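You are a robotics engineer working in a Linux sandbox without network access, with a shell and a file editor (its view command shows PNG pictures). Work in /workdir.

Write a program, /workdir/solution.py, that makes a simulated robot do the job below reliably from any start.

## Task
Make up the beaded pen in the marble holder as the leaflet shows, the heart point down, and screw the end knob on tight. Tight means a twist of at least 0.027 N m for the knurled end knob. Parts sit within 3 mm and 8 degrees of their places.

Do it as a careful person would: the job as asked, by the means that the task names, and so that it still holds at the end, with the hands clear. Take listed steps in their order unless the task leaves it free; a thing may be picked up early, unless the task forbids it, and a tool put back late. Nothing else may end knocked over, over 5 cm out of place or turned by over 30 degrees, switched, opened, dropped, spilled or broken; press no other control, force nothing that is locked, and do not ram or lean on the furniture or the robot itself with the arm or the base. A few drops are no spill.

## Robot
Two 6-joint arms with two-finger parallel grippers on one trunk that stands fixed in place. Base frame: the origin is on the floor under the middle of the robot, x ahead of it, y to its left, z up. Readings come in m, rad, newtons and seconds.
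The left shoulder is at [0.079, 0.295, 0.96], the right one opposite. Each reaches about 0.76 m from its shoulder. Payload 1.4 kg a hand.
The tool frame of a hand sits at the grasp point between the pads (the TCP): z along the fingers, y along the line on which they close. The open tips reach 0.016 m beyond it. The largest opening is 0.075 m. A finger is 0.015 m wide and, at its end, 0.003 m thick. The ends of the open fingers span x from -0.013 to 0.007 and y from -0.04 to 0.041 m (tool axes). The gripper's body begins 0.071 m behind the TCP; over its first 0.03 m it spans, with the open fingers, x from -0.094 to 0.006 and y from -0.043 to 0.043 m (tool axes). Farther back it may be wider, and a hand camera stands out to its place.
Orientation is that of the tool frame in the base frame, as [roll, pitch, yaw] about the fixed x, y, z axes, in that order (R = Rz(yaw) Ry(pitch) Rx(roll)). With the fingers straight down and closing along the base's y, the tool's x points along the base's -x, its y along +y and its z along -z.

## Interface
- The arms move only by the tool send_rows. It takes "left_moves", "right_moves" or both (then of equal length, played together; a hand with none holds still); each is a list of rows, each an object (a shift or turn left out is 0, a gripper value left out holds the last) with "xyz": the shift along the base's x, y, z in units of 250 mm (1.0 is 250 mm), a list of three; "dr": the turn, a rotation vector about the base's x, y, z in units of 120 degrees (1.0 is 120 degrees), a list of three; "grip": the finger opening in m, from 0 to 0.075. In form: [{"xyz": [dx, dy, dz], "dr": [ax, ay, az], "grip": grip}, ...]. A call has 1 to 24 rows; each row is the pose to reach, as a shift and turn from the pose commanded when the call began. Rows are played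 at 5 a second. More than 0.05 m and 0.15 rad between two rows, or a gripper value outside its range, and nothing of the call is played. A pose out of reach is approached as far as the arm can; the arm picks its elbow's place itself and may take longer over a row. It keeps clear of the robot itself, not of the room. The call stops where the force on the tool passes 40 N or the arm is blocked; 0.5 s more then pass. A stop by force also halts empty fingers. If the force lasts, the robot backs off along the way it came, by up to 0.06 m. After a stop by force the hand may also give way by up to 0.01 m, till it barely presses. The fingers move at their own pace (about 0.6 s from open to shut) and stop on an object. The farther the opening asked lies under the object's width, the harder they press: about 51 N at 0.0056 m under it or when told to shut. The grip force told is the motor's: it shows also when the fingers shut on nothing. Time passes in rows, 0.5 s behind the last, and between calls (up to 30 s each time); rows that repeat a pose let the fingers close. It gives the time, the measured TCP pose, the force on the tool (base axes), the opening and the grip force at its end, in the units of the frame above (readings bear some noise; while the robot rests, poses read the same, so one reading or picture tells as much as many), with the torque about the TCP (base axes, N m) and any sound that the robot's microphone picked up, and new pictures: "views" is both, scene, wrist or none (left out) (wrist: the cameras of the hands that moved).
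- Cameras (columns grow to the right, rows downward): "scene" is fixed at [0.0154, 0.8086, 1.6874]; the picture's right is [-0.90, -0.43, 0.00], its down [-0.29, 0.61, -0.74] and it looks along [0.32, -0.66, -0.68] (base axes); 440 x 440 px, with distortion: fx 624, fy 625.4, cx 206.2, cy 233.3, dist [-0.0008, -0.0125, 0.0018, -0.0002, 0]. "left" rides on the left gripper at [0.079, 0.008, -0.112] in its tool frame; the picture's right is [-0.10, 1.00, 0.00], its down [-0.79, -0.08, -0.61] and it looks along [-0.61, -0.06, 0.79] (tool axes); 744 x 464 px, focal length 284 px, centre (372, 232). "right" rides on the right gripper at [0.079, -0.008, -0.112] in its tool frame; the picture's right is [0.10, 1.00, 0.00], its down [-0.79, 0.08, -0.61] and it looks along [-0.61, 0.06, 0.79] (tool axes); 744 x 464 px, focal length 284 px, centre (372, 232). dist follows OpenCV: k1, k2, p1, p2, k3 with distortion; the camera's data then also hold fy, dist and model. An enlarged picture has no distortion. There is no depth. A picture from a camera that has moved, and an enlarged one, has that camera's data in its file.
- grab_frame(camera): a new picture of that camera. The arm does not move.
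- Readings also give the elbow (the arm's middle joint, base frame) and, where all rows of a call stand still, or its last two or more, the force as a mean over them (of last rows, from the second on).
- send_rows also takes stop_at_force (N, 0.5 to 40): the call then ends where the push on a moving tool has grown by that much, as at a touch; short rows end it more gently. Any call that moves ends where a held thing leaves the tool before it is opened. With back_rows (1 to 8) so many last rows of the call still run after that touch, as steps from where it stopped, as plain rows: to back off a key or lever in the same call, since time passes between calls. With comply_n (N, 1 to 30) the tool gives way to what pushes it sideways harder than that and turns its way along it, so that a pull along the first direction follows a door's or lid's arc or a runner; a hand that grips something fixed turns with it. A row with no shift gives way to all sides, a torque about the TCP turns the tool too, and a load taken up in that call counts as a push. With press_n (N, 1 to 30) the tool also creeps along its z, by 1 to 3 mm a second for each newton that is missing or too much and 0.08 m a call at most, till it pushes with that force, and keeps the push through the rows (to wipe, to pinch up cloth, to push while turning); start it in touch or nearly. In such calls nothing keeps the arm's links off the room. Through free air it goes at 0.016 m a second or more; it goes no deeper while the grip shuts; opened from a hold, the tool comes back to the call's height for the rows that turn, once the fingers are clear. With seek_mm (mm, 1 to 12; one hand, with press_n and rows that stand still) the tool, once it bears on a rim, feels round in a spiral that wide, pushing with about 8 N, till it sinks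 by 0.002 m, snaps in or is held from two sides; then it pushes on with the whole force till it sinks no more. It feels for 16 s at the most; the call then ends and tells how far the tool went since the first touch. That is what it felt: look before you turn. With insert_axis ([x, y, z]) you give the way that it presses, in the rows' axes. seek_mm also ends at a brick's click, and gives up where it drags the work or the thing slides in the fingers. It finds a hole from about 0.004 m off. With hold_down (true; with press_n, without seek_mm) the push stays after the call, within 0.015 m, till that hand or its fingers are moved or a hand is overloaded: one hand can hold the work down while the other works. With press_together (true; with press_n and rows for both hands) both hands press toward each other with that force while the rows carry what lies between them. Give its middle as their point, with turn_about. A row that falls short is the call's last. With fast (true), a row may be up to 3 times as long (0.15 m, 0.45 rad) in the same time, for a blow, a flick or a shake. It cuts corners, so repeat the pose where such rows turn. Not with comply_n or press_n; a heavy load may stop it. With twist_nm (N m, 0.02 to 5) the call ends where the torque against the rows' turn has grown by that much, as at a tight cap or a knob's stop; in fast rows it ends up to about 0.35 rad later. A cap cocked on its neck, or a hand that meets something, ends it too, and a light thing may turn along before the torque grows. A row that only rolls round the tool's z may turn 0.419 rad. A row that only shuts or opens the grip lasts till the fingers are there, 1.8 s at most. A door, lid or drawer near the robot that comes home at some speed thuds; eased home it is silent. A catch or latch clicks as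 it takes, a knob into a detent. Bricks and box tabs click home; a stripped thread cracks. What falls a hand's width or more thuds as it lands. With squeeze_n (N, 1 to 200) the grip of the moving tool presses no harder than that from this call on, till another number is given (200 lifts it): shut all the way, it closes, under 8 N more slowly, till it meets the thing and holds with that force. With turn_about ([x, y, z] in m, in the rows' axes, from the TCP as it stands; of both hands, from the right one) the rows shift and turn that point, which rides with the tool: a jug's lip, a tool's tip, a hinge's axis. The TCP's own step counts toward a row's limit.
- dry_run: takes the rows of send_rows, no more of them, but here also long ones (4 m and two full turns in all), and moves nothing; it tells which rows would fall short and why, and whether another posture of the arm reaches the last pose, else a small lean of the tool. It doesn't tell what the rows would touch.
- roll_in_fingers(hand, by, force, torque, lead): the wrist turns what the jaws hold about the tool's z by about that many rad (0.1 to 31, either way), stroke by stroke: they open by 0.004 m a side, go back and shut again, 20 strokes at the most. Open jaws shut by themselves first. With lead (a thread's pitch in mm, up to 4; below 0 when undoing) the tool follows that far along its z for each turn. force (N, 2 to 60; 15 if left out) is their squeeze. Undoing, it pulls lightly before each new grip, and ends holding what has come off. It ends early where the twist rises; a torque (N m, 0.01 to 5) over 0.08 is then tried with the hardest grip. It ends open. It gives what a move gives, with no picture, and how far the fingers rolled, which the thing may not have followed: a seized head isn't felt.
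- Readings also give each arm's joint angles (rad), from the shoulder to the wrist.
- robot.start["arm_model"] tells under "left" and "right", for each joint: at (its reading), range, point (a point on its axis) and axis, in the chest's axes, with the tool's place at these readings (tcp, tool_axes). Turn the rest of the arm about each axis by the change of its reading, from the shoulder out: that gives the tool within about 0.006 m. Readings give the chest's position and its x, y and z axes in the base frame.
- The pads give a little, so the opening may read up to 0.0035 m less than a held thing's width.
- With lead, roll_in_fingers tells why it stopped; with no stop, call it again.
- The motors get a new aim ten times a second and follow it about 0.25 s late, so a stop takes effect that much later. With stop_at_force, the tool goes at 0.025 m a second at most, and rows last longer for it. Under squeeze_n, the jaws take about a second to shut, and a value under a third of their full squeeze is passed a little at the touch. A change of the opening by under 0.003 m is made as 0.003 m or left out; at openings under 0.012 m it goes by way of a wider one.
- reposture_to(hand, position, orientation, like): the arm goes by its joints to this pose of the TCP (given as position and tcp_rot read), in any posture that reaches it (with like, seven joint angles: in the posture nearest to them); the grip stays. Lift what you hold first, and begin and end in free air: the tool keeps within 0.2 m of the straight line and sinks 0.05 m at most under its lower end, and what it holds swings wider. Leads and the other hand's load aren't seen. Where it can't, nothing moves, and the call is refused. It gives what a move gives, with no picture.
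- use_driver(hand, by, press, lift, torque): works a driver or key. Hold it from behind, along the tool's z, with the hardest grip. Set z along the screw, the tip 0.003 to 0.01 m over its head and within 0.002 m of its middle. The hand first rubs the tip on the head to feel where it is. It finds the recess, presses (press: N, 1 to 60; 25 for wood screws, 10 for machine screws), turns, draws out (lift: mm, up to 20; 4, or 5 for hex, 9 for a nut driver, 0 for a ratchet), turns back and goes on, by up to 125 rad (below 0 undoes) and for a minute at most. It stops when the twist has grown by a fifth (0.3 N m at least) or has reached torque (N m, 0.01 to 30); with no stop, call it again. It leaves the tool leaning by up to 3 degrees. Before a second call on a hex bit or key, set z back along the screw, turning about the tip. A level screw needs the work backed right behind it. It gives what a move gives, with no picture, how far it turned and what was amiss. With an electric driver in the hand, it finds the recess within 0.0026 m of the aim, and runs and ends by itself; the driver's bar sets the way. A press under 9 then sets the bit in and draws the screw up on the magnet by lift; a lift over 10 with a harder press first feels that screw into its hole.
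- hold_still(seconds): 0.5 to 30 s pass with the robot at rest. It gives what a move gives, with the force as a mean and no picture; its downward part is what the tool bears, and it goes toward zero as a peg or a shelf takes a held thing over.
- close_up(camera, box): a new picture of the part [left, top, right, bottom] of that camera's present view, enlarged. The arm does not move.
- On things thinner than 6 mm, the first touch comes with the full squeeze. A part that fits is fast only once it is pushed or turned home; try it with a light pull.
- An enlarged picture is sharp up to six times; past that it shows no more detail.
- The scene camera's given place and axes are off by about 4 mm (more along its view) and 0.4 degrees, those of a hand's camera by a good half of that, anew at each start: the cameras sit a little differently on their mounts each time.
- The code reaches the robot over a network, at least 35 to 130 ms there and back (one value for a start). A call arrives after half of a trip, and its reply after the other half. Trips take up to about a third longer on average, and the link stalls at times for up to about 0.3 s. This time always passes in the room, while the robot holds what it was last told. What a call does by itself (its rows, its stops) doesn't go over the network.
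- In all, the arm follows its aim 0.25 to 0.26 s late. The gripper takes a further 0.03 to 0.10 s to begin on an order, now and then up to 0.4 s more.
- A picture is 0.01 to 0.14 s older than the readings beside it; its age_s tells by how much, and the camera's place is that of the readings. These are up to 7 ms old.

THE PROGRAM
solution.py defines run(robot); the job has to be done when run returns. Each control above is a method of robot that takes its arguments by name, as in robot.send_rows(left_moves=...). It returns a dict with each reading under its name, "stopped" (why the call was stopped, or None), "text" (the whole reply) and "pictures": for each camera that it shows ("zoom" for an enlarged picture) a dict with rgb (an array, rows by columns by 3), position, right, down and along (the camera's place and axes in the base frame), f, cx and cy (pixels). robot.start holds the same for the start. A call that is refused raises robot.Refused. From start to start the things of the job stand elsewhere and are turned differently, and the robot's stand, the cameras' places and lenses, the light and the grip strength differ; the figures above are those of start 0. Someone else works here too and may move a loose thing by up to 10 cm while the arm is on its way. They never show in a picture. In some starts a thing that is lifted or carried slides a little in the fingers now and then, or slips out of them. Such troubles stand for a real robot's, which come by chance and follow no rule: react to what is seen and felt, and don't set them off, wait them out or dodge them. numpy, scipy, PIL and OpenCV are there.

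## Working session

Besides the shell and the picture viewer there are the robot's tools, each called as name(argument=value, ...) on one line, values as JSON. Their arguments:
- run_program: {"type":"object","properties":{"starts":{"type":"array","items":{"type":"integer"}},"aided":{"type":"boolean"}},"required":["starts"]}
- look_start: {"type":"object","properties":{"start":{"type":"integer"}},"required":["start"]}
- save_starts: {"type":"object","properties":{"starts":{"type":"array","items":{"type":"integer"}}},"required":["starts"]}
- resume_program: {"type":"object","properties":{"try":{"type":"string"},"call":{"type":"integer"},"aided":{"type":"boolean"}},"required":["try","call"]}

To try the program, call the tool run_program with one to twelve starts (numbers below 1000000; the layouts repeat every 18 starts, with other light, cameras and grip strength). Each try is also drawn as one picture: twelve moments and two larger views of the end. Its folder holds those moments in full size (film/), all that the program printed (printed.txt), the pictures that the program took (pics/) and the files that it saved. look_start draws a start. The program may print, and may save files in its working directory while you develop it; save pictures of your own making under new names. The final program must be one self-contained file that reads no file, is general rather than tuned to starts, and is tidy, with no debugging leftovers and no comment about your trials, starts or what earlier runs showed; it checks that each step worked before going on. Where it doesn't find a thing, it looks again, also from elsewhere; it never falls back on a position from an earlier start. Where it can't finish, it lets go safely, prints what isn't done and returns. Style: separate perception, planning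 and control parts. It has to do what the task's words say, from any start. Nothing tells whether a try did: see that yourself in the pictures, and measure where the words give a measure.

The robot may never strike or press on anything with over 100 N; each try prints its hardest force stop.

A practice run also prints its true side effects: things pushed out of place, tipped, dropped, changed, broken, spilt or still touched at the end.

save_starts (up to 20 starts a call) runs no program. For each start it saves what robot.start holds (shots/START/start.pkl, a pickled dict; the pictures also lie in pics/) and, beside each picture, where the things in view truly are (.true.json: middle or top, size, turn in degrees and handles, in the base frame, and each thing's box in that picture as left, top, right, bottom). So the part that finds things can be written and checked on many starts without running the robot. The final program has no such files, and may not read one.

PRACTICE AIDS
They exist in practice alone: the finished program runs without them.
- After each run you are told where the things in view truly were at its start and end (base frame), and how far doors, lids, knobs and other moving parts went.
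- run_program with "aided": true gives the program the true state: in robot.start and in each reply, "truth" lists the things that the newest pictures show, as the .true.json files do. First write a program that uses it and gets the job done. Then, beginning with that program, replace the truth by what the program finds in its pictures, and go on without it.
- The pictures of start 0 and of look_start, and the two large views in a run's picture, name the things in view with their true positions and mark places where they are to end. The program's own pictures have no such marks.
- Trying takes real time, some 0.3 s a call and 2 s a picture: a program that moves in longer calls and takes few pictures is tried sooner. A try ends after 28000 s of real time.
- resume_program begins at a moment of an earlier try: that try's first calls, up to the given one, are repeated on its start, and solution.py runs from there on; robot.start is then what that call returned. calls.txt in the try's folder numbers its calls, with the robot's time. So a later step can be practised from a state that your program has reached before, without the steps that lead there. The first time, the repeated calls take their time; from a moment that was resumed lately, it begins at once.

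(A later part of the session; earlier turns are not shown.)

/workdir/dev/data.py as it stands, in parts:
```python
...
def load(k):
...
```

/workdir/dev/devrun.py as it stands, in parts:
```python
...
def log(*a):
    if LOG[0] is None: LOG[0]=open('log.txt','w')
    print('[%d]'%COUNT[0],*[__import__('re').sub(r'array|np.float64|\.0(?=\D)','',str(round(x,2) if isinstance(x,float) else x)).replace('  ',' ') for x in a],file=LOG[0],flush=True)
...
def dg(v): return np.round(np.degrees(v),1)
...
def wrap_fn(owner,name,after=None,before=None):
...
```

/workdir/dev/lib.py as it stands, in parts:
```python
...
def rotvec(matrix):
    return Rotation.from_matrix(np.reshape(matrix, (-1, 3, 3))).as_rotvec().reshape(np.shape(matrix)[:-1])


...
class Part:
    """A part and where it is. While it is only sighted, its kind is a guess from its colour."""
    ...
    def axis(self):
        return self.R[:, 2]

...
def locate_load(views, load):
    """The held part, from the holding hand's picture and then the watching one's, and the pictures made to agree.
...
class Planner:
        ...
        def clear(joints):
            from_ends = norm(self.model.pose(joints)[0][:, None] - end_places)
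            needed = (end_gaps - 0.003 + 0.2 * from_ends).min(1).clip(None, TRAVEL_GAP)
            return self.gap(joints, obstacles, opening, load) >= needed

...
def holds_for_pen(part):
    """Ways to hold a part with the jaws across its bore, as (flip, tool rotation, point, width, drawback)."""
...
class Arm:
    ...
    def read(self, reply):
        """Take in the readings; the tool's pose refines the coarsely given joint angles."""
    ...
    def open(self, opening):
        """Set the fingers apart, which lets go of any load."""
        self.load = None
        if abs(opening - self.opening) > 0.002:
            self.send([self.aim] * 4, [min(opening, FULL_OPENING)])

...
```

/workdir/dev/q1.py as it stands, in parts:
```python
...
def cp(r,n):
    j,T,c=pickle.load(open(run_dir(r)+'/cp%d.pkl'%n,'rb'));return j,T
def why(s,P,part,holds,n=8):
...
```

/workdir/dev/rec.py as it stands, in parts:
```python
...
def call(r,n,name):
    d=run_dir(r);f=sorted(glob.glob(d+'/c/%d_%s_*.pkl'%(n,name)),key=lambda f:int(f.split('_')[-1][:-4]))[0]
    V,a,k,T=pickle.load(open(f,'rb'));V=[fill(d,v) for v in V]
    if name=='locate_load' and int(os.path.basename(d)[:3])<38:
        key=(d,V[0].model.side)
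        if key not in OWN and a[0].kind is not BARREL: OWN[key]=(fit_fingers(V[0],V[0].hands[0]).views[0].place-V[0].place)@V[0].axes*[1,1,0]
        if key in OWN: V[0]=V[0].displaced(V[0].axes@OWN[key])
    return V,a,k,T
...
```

```bash
cd /workdir/dev; export OMP_NUM_THREADS=1; cat > q5.py <<'E'
import glob,pickle,numpy as np,sys,re
np.set_printoptions(precision=1,suppress=True,linewidth=200)
X=[]
for d in sorted(sum([glob.glob('/workdir/runs/%s_*'%r) for r in sys.argv[1:]],[])):
    try: S=pickle.load(open(d+'/sends.pkl','rb'))
    except Exception as e: continue
    n=0
    for i,s in enumerate(S):
        if 'twist_nm' in s[10] and i+2<len(S) and np.allclose(S[i+1][4],s[7]):
            # stopped: aim reset
            f=[t for t in S[i+1:i+5] if t[1]==s[1] and t[11] is not None and t[11][1]]
            if not f: continue
            t=f[0];last=t[6][-2];lead=np.sign(np.round(last-t[6][-1],6));st=t[5]
            inn=np.where(lead,last-t[7]-st[:,0]-lead*st[:,1],np.nan)
            nx=S[i+1]
            if n<2: print(d[-11:],s[0],'droop',1000*s[5][:,0],'sag in next call',1000*(nx[7]-nx[2]),'innov',1000*inn)
            n+=1
E
python3 q5.py 041
```

```text
041_start54 683 droop [ 0.1 -0.3 -5.2  4.3  4.1 -0.2] sag in next call [ 1.4  0.1 -0.1  0.3  0.8 -1.3] innov [ 1.1 -0.9  nan -4.   0.6 -0.5]
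041_start54 688 droop [ 1.1 -1.1 -5.2  0.7  4.7 -0.7] sag in next call [-0.1 -0.1  0.1  0.  -1.2 -1. ] innov [-2.2 -0.4  3.  -4.1 -7.8 -2.5]
041_start55 730 droop [-1.3  3.1 -7.8  5.4  1.  -1.5] sag in next call [-1.1 -0.2 -0.   0.1 -1.3 -0.5] innov [  2.7  -7.4  11.7 -12.7  -1.8  -0.5]
041_start55 737 droop [ 0.5 -6.2  8.9 -7.8 -2.8 -2. ] sag in next call [-0.9 -0.1 -0.2 -0.  -0.3 -0.4] innov [  1.1   7.7 -12.2   8.2   0.1  -5.4]
041_start57 585 droop [ -0.3   8.6 -11.1   7.1   1.6   3.6] sag in next call [-0.5  0.7 -1.   0.4 -0.5  1.8] innov [  0.8 -11.2  16.  -13.   -3.4  -8.1]
041_start57 592 droop [ 0.6 -4.5 -2.5 -3.4 -3.6 -6.2] sag in next call [ -1.1   8.7 -16.3  12.6  -0.8  -0.8] innov [ -0.4  10.4 -10.1  16.2   0.2   6.5]
041_start58 592 droop [-0.6 -5.7 -0.9 -0.3  1.8 -1. ] sag in next call [ 0.5 -0.   0.1  0.1 -0.2 -1.7] innov [-1.4  6.  -3.4  1.8 -0.9  3.8]
041_start58 598 droop [-1.8  0.6 -3.6 -0.4 -0.3 -0.2] sag in next call [-1.2  0.   0.2  1.5 -0.5  0.5] innov [ -3.   -6.5   2.7  -5.   -7.7 -10.6]
041_start59 685 droop [-0.5 -6.1  3.1 -4.2  0.8 -0.7] sag in next call [ 0.5  0.   0.2  0.2  0.7 -1.2] innov [ 4.1  4.8 -1.7  0.1  6.   4. ]
041_start59 692 droop [ 2.  -5.5  1.4 -6.7  4.2  0.7] sag in next call [  1.1   2.9 -12.2  10.3   4.8   1.6] innov [ -2.3  17.3 -27.   25.3 -14.5  -4.5]
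041_start60 608 droop [ 0.3 -0.   3.3 -0.9  3.5  2.2] sag in next call [ 0.3  0.2 -0.4 -0.9  0.3  3.6] innov [ 1.9 -2.3  1.2 -4.5  0.4 -8.6]
041_start60 615 droop [ 2.3 -3.5 -1.5  3.2  3.9 -2.3] sag in next call [  0.7   8.1 -22.5  15.6   0.1   1.9] innov [ -3.9  -1.1  16.2 -10.7 -13.4  -7.4]
041_start61 442 droop [ 0.5 -2.2 -1.9 -2.1  2.8  0.8] sag in next call [-0.3 -0.7  0.5 -0.8 -1.  -0.5] innov [ -1.7 -21.8  22.1  -1.9 -10.3  -5. ]
041_start61 657 droop [-0.6 -2.3  2.2  2.7  1.   0.9] sag in next call [ 0.1  1.7 -1.7  0.5 -0.3 -1.7] innov [ 2.3 -9.2 -2.1  1.4 13.3  3.4]
041_start62 617 droop [-1.9 -3.1  1.5 -0.5  0.5  1.4] sag in next call [-0.5 -0.   0.3  0.2 -0.  -0.8] innov [ 0.6  2.  -5.9 -0.8 -4.1  1.1]
041_start62 623 droop [-1.4 -0.2 -7.1  2.3 -1.6  3.1] sag in next call [ 0.2  1.5 -5.1  2.9 -0.4  2. ] innov [  3.1   1.3   9.1   2.4  -3.5 -10.6]
041_start63 673 droop [ 0.1  0.   2.7 -3.8  0.9  2.5] sag in next call [ 0.2 -1.   1.7 -1.4 -0.5  0. ] innov [ 0.9 -9.3 10.  -4.4 -6.4 -5.2]
041_start63 680 droop [  0.6 -11.2  12.   -8.6  -3.5  -2.3] sag in next call [ 0.6 -0.5  0.4  0.1 -1.2 -0.7] innov [ 0.7  1.1  1.8 -2.   2.6  1.7]
041_start64 647 droop [ 0.9 -3.9  2.6 -2.2 -1.9  1.4] sag in next call [ 0.3  0.1 -0.1  0.1  0.8  4.5] innov [-4.5  3.  -2.4  3.9  1.5 -8.7]
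041_start64 654 droop [ -5.5   1.3  -2.3  -0.7  -5.  -11.5] sag in next call [-1.  -0.   0.  -0.  -0.2 -0.5] innov [ 6.1 -0.2  4.8  0.5 10.3 10.6]
041_start66 727 droop [ 2.3  4.6 -8.9  5.4  0.2  2. ] sag in next call [ 0.2 -0.1  0.1 -0.1 -0.5 -1.9] innov [-3.5 -0.9  3.4  3.5  0.9 -1.5]
041_start66 734 droop [-2.2  3.9 -6.5  4.6 -0.7  0.5] sag in next call [ 0.5  0.1 -0.1  0.1  0.6  4.2] innov [  1.1 -12.7  13.2  -9.6  -0.5  -9.7]
```

```bash
cd /workdir/dev; export OMP_NUM_THREADS=1; cat > q6.py <<'E'
from q1 import *
j,T=cp('41.66',92);s=j.scene;P=j.crew.planners
print([(p.kind.name,mm(p.p).tolist(),p.identified) for p in s.parts])
part=[p for p in s.parts if p.kind is PURPLE][0]
s.parts.remove(part);part=Part(PURPLE,np.array([.6274,.0741,.7341]),np.eye(3),True);s.parts.append(part)
why(s,P,part,list(holds_for_pen(part)),3)
print(T['leaflet'])
E
python3 q6.py | cut -c1-1500; cat ../src/32_survey.py
```

```text
[('pen barrel', [662.0, 130.0, 750.0], False), ('purple bead', [628.0, 74.0, 735.0], False), ('green bead', [494.0, 38.0, 735.0], False), ('heart bead', [538.0, 30.0, 735.0], False), ('end knob', [532.0, 102.0, 735.0], False), ('end knob', [450.0, -58.0, 735.0], False), ('end knob', [578.0, 52.0, 730.0], False)]
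obstacles [(0, 'wall', [724.7, -139.7, 878.0], [-0.93, -0.03, 0.36]), (1, 'Block', [536, -112], 7), (2, 'Block', [564, -158], 14), (3, 'Block', [508, -158], 14), (4, 'Block', [564, -112], 14), (5, 'Block', [508, -112], 14), (6, 'Block', [564, -66], 14), (7, 'Block', [508, -66], 14), (8, 'Block', [545, 249], 20), (9, 'Block', [535, -272], 19), (10, 'Block', [491, -274], 36), (11, 'Block', [552, -233], 82), (12, 'Block', [662, 130], 27), (13, 'Block', [494, 38], 18), (14, 'Block', [538, 30], 21), (15, 'Block', [532, 102], 19), (16, 'Block', [450, -58], 19), (17, 'Block', [578, 52], 14), (18, 'Block', [445, 192], 46), (19, 'Block', [445, 191], 184)]
648 80
  -5.2 12 l yaw  29 tilt 55 lean  0 hold 55 w16.0 o28 gz12.0 c0.56 0.0
  -5.2 12 l yaw  29 tilt 50 lean  0 hold 50 w16.0 o28 gz12.0 c0.45 0.03
  -5.3 12 l yaw  29 tilt 45 lean  0 hold 45 w16.0 o28 gz12.0 c0.36 0.24
648 14
  -4.1 12 r yaw  45 tilt 50 lean  0 hold 50 w16.0 o28 gz12.0 c0.34 0.35
  -5.2 12 r yaw  29 tilt 55 lean  0 hold 55 w16.0 o28 gz12.0 c0.43 0.0
  -5.3 12 r yaw  29 tilt 50 lean  0 hold 50 w16.0 o28 gz12.0 c0.32 0.24
[{'name': 'leaflet', 'centre': [0.736, 0.055, 0.883], 'size': [0.42, 0.145, 0.287], 'yaw': -88.0, 'tilt': 0, 'foot_top_z': [0.74, 1.027]}]
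# =============================================================================
# Perception: what stands where on the table
# =============================================================================

CELL = 0.002
GRID = np.stack(np.meshgrid(np.arange(0.16, 0.80, CELL), np.arange(-0.46, 0.56, CELL), indexing="ij"), -1)
TABLE_HEIGHTS = np.arange(0.70, 0.785, 0.007)


def cell_of(points):
    """Index of the grid's cell at each place."""
    cells = np.round((points[..., :2] - GRID[0, 0]) / CELL).astype(int).clip(0, np.array(GRID.shape[:2]) - 1)
    return cells[..., 0], cells[..., 1]


def uncovered(view, solids=()):
    """Mask of the picture without what the hands, their loads and the given point sets cover."""
    mask = np.ones(view.size[::-1], np.uint8)
    hands = [p + piece @ R.T for p, R, opening in view.hands for piece in hand_pieces(opening)]
    loads = [(part.points[:, None] + box_points(0.012, 0.012, -0.006, 0.006)).reshape(-1, 3) for part in view.loads]
    for points in hands + loads + list(solids):
        points = points[view.depth(points) > 0.005]
        if len(points) > 2:
            corners = np.round(view.project(points)).clip(-4000, 4000).astype(np.int32)
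            cv2.fillConvexPoly(mask, cv2.convexHull(corners), 0)
    return cv2.erode(mask, np.ones((7, 7))).astype(np.float32)


def overhead(view, image, z):
    """An image of the view, laid out on the grid as if all it shows lay at height z."""
    to_world = np.column_stack([[0, CELL, 0], [CELL, 0, 0], np.r_[GRID[0, 0], z] - view.place])
    lens = np.array([[view.f, 0, view.centre[0] - 0.5], [0, view.f, view.centre[1] - 0.5], [0, 0, 1]])
    return cv2.warpPerspective(image, lens @ view.axes.T @ to_world, GRID.shape[1::-1],
                               flags=cv2.INTER_LINEAR | cv2.WARP_INVERSE_MAP)


class Mosaic:
    """Many views laid over each other on a level plane: only what lies at its height comes out sharp."""

    def __init__(self, views, solids=()):
        self.views = views
        self.masks = [uncovered(view, solids) * (view.ray(np.dstack(np.indices(view.size[::-1])[::-1]))[..., 2] < -0.1)
                      for view in views]

    def layers(self, images, z):
        for view, image, mask in zip(self.views, images, self.masks):
            yield overhead(view, image, z), overhead(view, mask, z)

    def mean(self, images, z):
        total, count = 0.0, 0.5
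        for values, weights in self.layers(images, z):
            total, count = total + values * weights, count + weights
        return total / count

    def median(self, images, z):
        """Not a number where fewer than two views see the place."""
        stack = np.sort([np.where(weights > 0.9, values, np.inf) for values, weights in self.layers(images, z)], 0)
        count = np.isfinite(stack).sum(0)
        return np.where(count > 1, np.take_along_axis(stack, np.maximum(count - 1, 0)[None] // 2, 0)[0], np.nan)

    def colour(self, name, z):
        return self.mean([likeness(view, name) for view in self.views], z)


def blur(image, metres):
    return cv2.GaussianBlur(image, None, metres / CELL)


def peaks(responses, heights, least, apart=0.012):
    """Places where a stack of grid images has its local maxima, strongest first, as (strength, point)."""
    responses = np.array(responses)
    best = responses.max(0)
    cells = np.argwhere((best == ndimage.maximum_filter(best, int(2 * apart / CELL))) & (best > least))
    found = [(float(best[i, j]), np.r_[GRID[i, j], heights[responses[:, i, j].argmax()]]) for i, j in cells]
    return sorted(found, key=lambda peak: -peak[0])


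def balance_white(mosaic):
    """Take the table, which fills most of what lies under the hands, as grey."""
    for model in {view.model for view in mosaic.views}:
        samples = []
        for view, mask in zip(mosaic.views, mosaic.masks):
            if view.model is model:
                rows, columns = np.nonzero(mask[::8, ::8])
                places = view.at_height(8 * np.column_stack([columns, rows]), TABLE_HEIGHTS.mean())
                central = (np.abs(places[:, 0] - 0.47) < 0.11) & (np.abs(places[:, 1] - 0.05) < 0.25)
                samples.append(chroma(cv2.blur(view.rgb, (5, 5))[::8, ::8][rows, columns][central]))
        samples = np.vstack(samples)
        model.white = np.median(samples, 0)
        for radius in (0.12, 0.06, 0.04):
            model.white = np.median(samples[norm(samples - model.white) < radius], 0)
    for view in mosaic.views:
        view.update()


def find_blobs(mosaic, colour, heights, least=0.07):
    """Bead-sized spots of a colour."""
    layers = [mosaic.colour(colour, z) for z in heights]
    return peaks([blur(layer, 0.004) - blur(layer, 0.011) for layer in layers], heights, least)


def find_sockets(mosaic, heights):
    """Small dark spots in the middle of an even, pale disc."""
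    images = [np.log(view.rgb.mean(2, dtype=np.float32) + 10) for view in mosaic.views]
    images = [image - np.median(image) for image in images]
    radii = CELL * norm(np.dstack(np.indices((31, 31))) - 15.0)
    ring = ((radii > 0.011) & (radii < 0.030)).astype(np.float32)
    ring /= ring.sum()
    responses = []
    for z in heights:
        layer = mosaic.mean(images, z)
        around = cv2.filter2D(layer, -1, ring)
        uneven = np.sqrt(np.maximum(cv2.filter2D(layer ** 2, -1, ring) - around ** 2, 0))
        responses.append(around - blur(layer, 0.002) - 2 * uneven + 0.5 * np.minimum(around, 0))
    return peaks(responses, heights, 0.05, apart=0.04)


def find_pink_bars(mosaic, heights):
    """Places and headings of pink bars as long as the barrel's body, most likely first."""
    angles = np.radians(np.arange(0, 180, 10))
    offsets = CELL * (np.dstack(np.indices((51, 51))) - 25.0)
    best, turned = [], []
    for z in heights:
        layer, responses = mosaic.colour("pink", z), []
        for angle in angles:
            along, across = (np.abs(offsets @ level(a)[:2]) for a in (angle, angle + np.pi / 2))
            bar = (along < 0.035) & (across < 0.005)
            around = (along < 0.048) & (across < 0.016) & ~((along < 0.036) & (across < 0.008))
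            responses.append(cv2.filter2D(layer, -1, (bar / bar.sum() - 1.5 * around / around.sum()).astype(np.float32)))
        best.append(np.max(responses, 0))
        turned.append(angles[np.argmax(responses, 0)])
    return [(strength, point, turned[np.argmin(np.abs(heights - point[2]))][cell_of(point)])
            for strength, point in peaks(best, heights, 0.12, apart=0.04)]


def find_leaflets(cloud):
    """The leaning planes on which most of the high features lie."""
    points = cloud[(cloud[:, 2] > TABLE_HEIGHTS[-1]) & (norm(cloud[:, :2]) < 1.1)]
    random, walls = np.random.default_rng(0), []
    while len(points) >= 25 and len(walls) < 3:
        a, b, c = points[random.integers(len(points), size=(3, 1500))]
        normals = unit(np.cross(b - a, c - a))
        normals *= -np.sign(np.sum(normals[:, :2] * a[:, :2], 1, keepdims=True))
        near = np.abs(points @ normals.T - np.sum(normals * a, 1)) < 0.003
        votes = near.sum(0) * (normals[:, 2] > 0.15) * (normals[:, 2] < 0.6)
        if votes.max() < 25:
            break
        inliers = points[near[:, votes.argmax()]]
        middle = inliers.mean(0)
        normal = np.linalg.svd(inliers - middle, full_matrices=False)[2][2]
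        normal *= np.sign(normal[2])
        along = unit(np.cross(normal, UP))
        low, high = np.percentile((inliers - middle) @ along, [1, 99])
        if high - low > 0.08 and np.ptp(inliers[:, 2]) > 0.05:
            walls.append(Wall(middle + (low + high) / 2 * along, normal, (high - low) / 2 + 0.05))
        points = points[np.abs((points - middle) @ normal) > 0.012]
    return walls


def patches(mask, least_area):
    """A mask for each connected patch of a mask."""
    labels, count = ndimage.label(mask)
    sizes = np.bincount(labels.ravel())[1:] * CELL ** 2
    return [labels == k + 1 for k in range(count) if sizes[k] > least_area]


def footprint(points):
    """The smallest rectangle round level points: middle, heading of its long side, and size."""
    middle, size, angle = cv2.minAreaRect((points[:, :2] * 1000).astype(np.float32))
    return np.array(middle) / 1000, np.radians(angle + 90 * (size[1] > size[0])), np.sort(size)[::-1] / 1000


def without_specks(mask, metres):
    cells = int(metres / CELL) | 1
    return cv2.morphologyEx(mask.astype(np.uint8), cv2.MORPH_OPEN,
                            cv2.getStructuringElement(cv2.MORPH_ELLIPSE, (cells, cells))) > 0


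def map_table(mosaic, table, walls):
    """Mask of the bare table on the grid, and blocks for the wooden and the tall things on it."""
    tints = np.array([chroma(cv2.blur(view.rgb, (3, 3))) - view.model.white for view in mosaic.views], np.float32)
    brightness = [view.rgb.max(2).astype(np.float32) for view in mosaic.views]

    def tint_at(z):
        """The two chroma layers, and where they are seen and show the table's grey."""
        layers = [mosaic.median(np.ascontiguousarray(tints[..., k]), z) for k in (0, 1)]
        smooth = [blur(np.nan_to_num(layer), 0.002) for layer in layers]
        return *smooth, np.isfinite(layers[0]), (np.hypot(*smooth) < 0.055) & (mosaic.median(brightness, z) < 235)

    warm, yellow, seen, grey = tint_at(table + 0.005)
    cells = np.dstack([GRID, np.full(GRID.shape[:2], table)])
    before_walls = np.all([seen] + [wall.gap(cells) > 0 for wall in walls], 0)
    bare = without_specks(before_walls & grey, 0.010)
    labels, _ = ndimage.label(bare)
    bare = labels == np.bincount(labels[bare]).argmax()
    on_table = np.zeros(bare.shape, np.uint8)
    cv2.fillConvexPoly(on_table, cv2.convexHull(np.argwhere(bare)[:, ::-1].astype(np.int32)), 1)
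    on_table = (cv2.erode(on_table, np.ones((5, 5))) > 0) & before_walls
    wood = on_table & (yellow > 0.2) & (warm > 0.1)
    blocks = []
    for patch in patches(without_specks(wood, 0.006), 0.0006):
        blocks += wooden_blocks(mosaic.views, GRID[patch], table)
    pale = on_table & ~bare & ~ndimage.binary_dilation(wood, iterations=3)
    pale &= ~without_specks(tint_at(table + 0.022)[3], 0.010)       # less the table that its height hides
    for patch in patches(without_specks(pale, 0.040), 0.003):
        rim = ndimage.binary_dilation(patch, iterations=10) & ~ndimage.binary_dilation(patch, iterations=5)
        if np.mean(on_table[rim] | ~before_walls[rim]) < 0.75:      # floor that shows beyond the table's edge
            continue
        blocks += pale_blocks(mosaic, GRID[patch], table)
    return bare, blocks


def pale_blocks(mosaic, points, table):
    """The pieces of the tape dispenser if the patch has its size and its blade, else a block as high as all of it."""
    middle, yaw, size = footprint(points)
    if np.abs(size - DISPENSER_SIDE).max() < 0.014:
        pink = ndimage.maximum_filter(mosaic.colour("pink", table + 0.024), 7)
        turns = spin(yaw + np.arange(4) * np.pi / 2)
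        blades = [np.mean(pink[cell_of(middle + (DISPENSER_BLADE @ R.T)[:, :2])]) for R in turns]
        if max(blades) > 0.1 + 2 * sorted(blades)[-2]:
            R = turns[np.argmax(blades)]
            return [Block(middle + (corners @ R.T)[:, :2], margin, table + top) for corners, margin, top in DISPENSER]
    return [Block(middle + (box_points(*size, 0, 0)[:4] @ spin(yaw).T)[:, :2], 0.009, table + DISPENSER_HEIGHT)]


def wooden_blocks(views, points, table):
    """The bead board with its pegs if the patch has that shape, else a block as high as the pen rest."""
    middle, yaw, size = footprint(points)
    if size[1] > 0.08:
        fit = fit_outline((("wood", BOARD),), views[::2], np.r_[middle, table], spin(yaw),
                          spread_about(np.eye(3), [0.01, 0.01, 0.002], [0.002, 0.002, 0.05]), slack=0.002)
        if fit.support > 0.4:
            slab, pegs = (fit.p + shape @ fit.R.T for shape in (BOARD[4:], BOARD_PEGS))
            return [Block(slab, 0.0, slab[:, 2].mean())] + [Block(peg, 0.0025, peg[2]) for peg in pegs]
    corners = box_points(*size, 0, 0)[:4] @ spin(yaw).T
    return [Block(middle + corners[:, :2], 0.0, table + REST_HEIGHT)]


def clear_of(walls, found, by):
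    return [item for item in found if all(wall.gap(item[1]) > by for wall in walls)]


def guess_table_height(mosaic, walls):
    """From where the coloured beads come out sharp; some may lie on the board."""
    feet = []
    for kind in (PURPLE, GREEN, HEART):
        blobs = clear_of(walls, find_blobs(mosaic, kind.colour, TABLE_HEIGHTS + kind.height / 2), 0.0)
        feet += [point[2] - kind.height / 2 for _, point in blobs[:1]]
    return float(np.median(feet)) if feet else float(TABLE_HEIGHTS.mean())


def find_holder(mosaic, table, walls, with_pen):
    """The socket's mouth, found by the pink barrel that stands in it or else as a dark spot; and whether the pen is in."""
    if with_pen:
        posts = clear_of(walls, find_blobs(mosaic, "pink", table + HOLDER_HEIGHT + np.array([0.015, 0.03]), 0.25), 0.03)
        if posts:
            return np.r_[posts[0][1][:2], table + HOLDER_HEIGHT], True
    sockets = clear_of(walls, find_sockets(mosaic, table + HOLDER_HEIGHT + np.arange(-0.012, 0.009, 0.004)), 0.035)
    if not sockets:
        raise Setback("the marble holder is not to be seen")
    return sockets[0][1], False


def sight_parts(mosaic, scene):
    """Where the loose parts seem to lie, the likeliest of each colour first."""
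    heights = scene.table + np.arange(0.002, 0.024, 0.005)
    tall = [block for block in scene.blocks if block.top > scene.table + REST_HEIGHT + 0.01]

    def on_table(found):
        return [item for item in clear_of(scene.walls, found, 0.0) if norm((item[1] - scene.holder)[:2]) > HOLDER_RADIUS]

    parts = []
    if not scene.pen:
        bars = on_table(find_pink_bars(mosaic, heights[1::3]))
        bars.sort(key=lambda bar: 0.4 * any(block.aside(bar[1]) < 0.01 for block in tall) - bar[0])
        parts += [Part(BARREL, point, spin(yaw) @ rot(ON_SIDE)) for _, point, yaw in bars[:2]]
    for kind, most in ((PURPLE, 2), (GREEN, 2), (HEART, 2), (KNOB, 6)):
        blobs = on_table(find_blobs(mosaic, kind.colour, heights, 0.12))[:most]
        parts += [Part(kind, point) for strength, point in blobs if strength > 0.45 * blobs[0][0]]
    return parts


def read_scene(views, walls, table=None, with_pen=False):
    """What the survey pictures show. The table's height is worked out unless it is given."""
    mosaic = Mosaic(views)
    if table is None:
        balance_white(mosaic)
    holder, with_pen = find_holder(mosaic, table or guess_table_height(mosaic, walls), walls, with_pen)
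    scene = Scene(table or holder[2] - HOLDER_HEIGHT, walls, holder=holder)
    solids = [holder + HOLDER]
    if with_pen:
        scene.pen = standing_pen(holder)
        solids.append(holder + turned_solid([(16, 0), (16, 140)]))
    mosaic = Mosaic(views, solids)
    scene.bare, scene.blocks = map_table(mosaic, scene.table, walls)
    scene.parts = sight_parts(mosaic, scene)
    return scene
```

```bash
cd /workdir; python3 - <<'E'
import glob,re,numpy as np
for d in sorted(glob.glob('runs/04[01]_*')):
    prev=None
    try: L=open(d+'/log.txt').read().split('\n')
    except: continue
    for l in L:
        if 'picked' in l: prev=None
        m=re.search(r'load .*?\] (end knob|gold spacer|heart bead|pen barrel) .*ax\[(.*?)\].*tilt (\d+) F\S+ (\[.*?\]) (\d+)',l)
        if m:
            ax=np.array([float(x) for x in m.group(2).split()]);t=int(m.group(3))
            if abs(np.hypot(*ax)-min(t,180-t))>4 : print(d[-11:],l[:6],m.group(1),ax,'true',t,m.group(4),m.group(5))
E
```

```text
040_start52 [251]  heart bead [ 7.7 -3.3] true 1 [0.84, 0.54] 9
041_start54 [253]  gold spacer [-14.6   1.3] true 2 [0.75, 0.97] 9
041_start54 [258]  gold spacer [1.4 0.6] true 11 [0.97, 0.82] 2
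041_start54 [263]  gold spacer [3.8 1.1] true 11 [0.99, 0.83] 2
041_start54 [278]  gold spacer [2.1 0.7] true 8 [0.78, 0.8] 2
041_start57 [382]  end knob [ 5.6 -3.2] true 2 [0.9, 0.89] 9
041_start60 [287]  gold spacer [-3.7  1.9] true 0 [0.97, 0.9] 2
041_start62 [220]  gold spacer [ 0.4 -1.2] true 6 [0.97, 0.5] 9
041_start62 [225]  gold spacer [ 0.9 -1.2] true 6 [0.87, 0.39] 9
041_start62 [282]  heart bead [ 5.  -1.9] true 1 [0.85, 0.8] 2
```

```bash
cd /workdir/dev; export OMP_NUM_THREADS=1; cat > q7.py <<'E'
from rec import *
import re
F=[]
wrap_fn(lib,'fit_outline',lambda f,*a,**k:F.append(f))
for d in sorted(glob.glob('/workdir/runs/04[01]_*')+glob.glob('/workdir/runs/039_*')):
    try: L=open(d+'/log.txt').read().split('\n')
    except: continue
    r='%d.%s'%(int(d.split('/')[-1][:3]),d.split('start')[1])
    for l in L:
        m=re.search(r'^\[(\d+)\]  load .*?\] (end knob|gold spacer|heart bead|pen barrel) .*ax\[(.*?)\].*tilt (\d+) F\S+ (\[.*?\]) 9',l)
        if not m: continue
        V,a,k,T=call(r,int(m.group(1)),'locate_load');F.clear();load=a[0]
        p0=load.part(V[0].tcp,V[0].tool);p,_=locate_load(V,*a)
        ang=lambda f:np.degrees(rotvec(f.R@p0.R.T)@V[0].tool[:,1])
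        if abs(np.degrees(rotvec(p.R@p0.R.T)@V[0].tool[:,1]))>3.0:
            print(r,m.group(1),m.group(2),'ax0',dg(p0.axis[:2]),'->',dg(p.axis[:2]),'true',m.group(4),' '.join('%+.0f:%.2f'%(ang(f),sum(f.supports)) for f in F[1:]),flush=True)
E
timeout 560 python3 q7.py
```

```text
40.52 251 heart bead ax0 [ 4.7 -2.1] -> [ 7.7 -3.3] true 1 +3:1.38 -35:0.85 -10:1.51 -8:1.53 +5:1.34 +8:1.39 +15:1.21 +17:0.98
41.54 253 gold spacer ax0 [-2.9  0.6] -> [-14.6   1.3] true 2 -0:1.48 -20:1.46 -15:1.61 -12:1.73 -0:1.47 +7:1.57 +12:1.43 +26:1.07
41.56 492 end knob ax0 [ 2.6 -0.4] -> [-6.3  1.2] true 3 +0:1.56 -25:1.54 -16:1.64 -9:1.72 +0:1.56 +3:1.56 +13:1.40 +30:1.17
41.57 382 end knob ax0 [-1.4 -1.3] -> [ 5.6 -3.2] true 2 +0:1.63 -26:1.26 -17:1.40 -4:1.60 +0:1.63 +7:1.79 +14:1.49 +25:1.43
```

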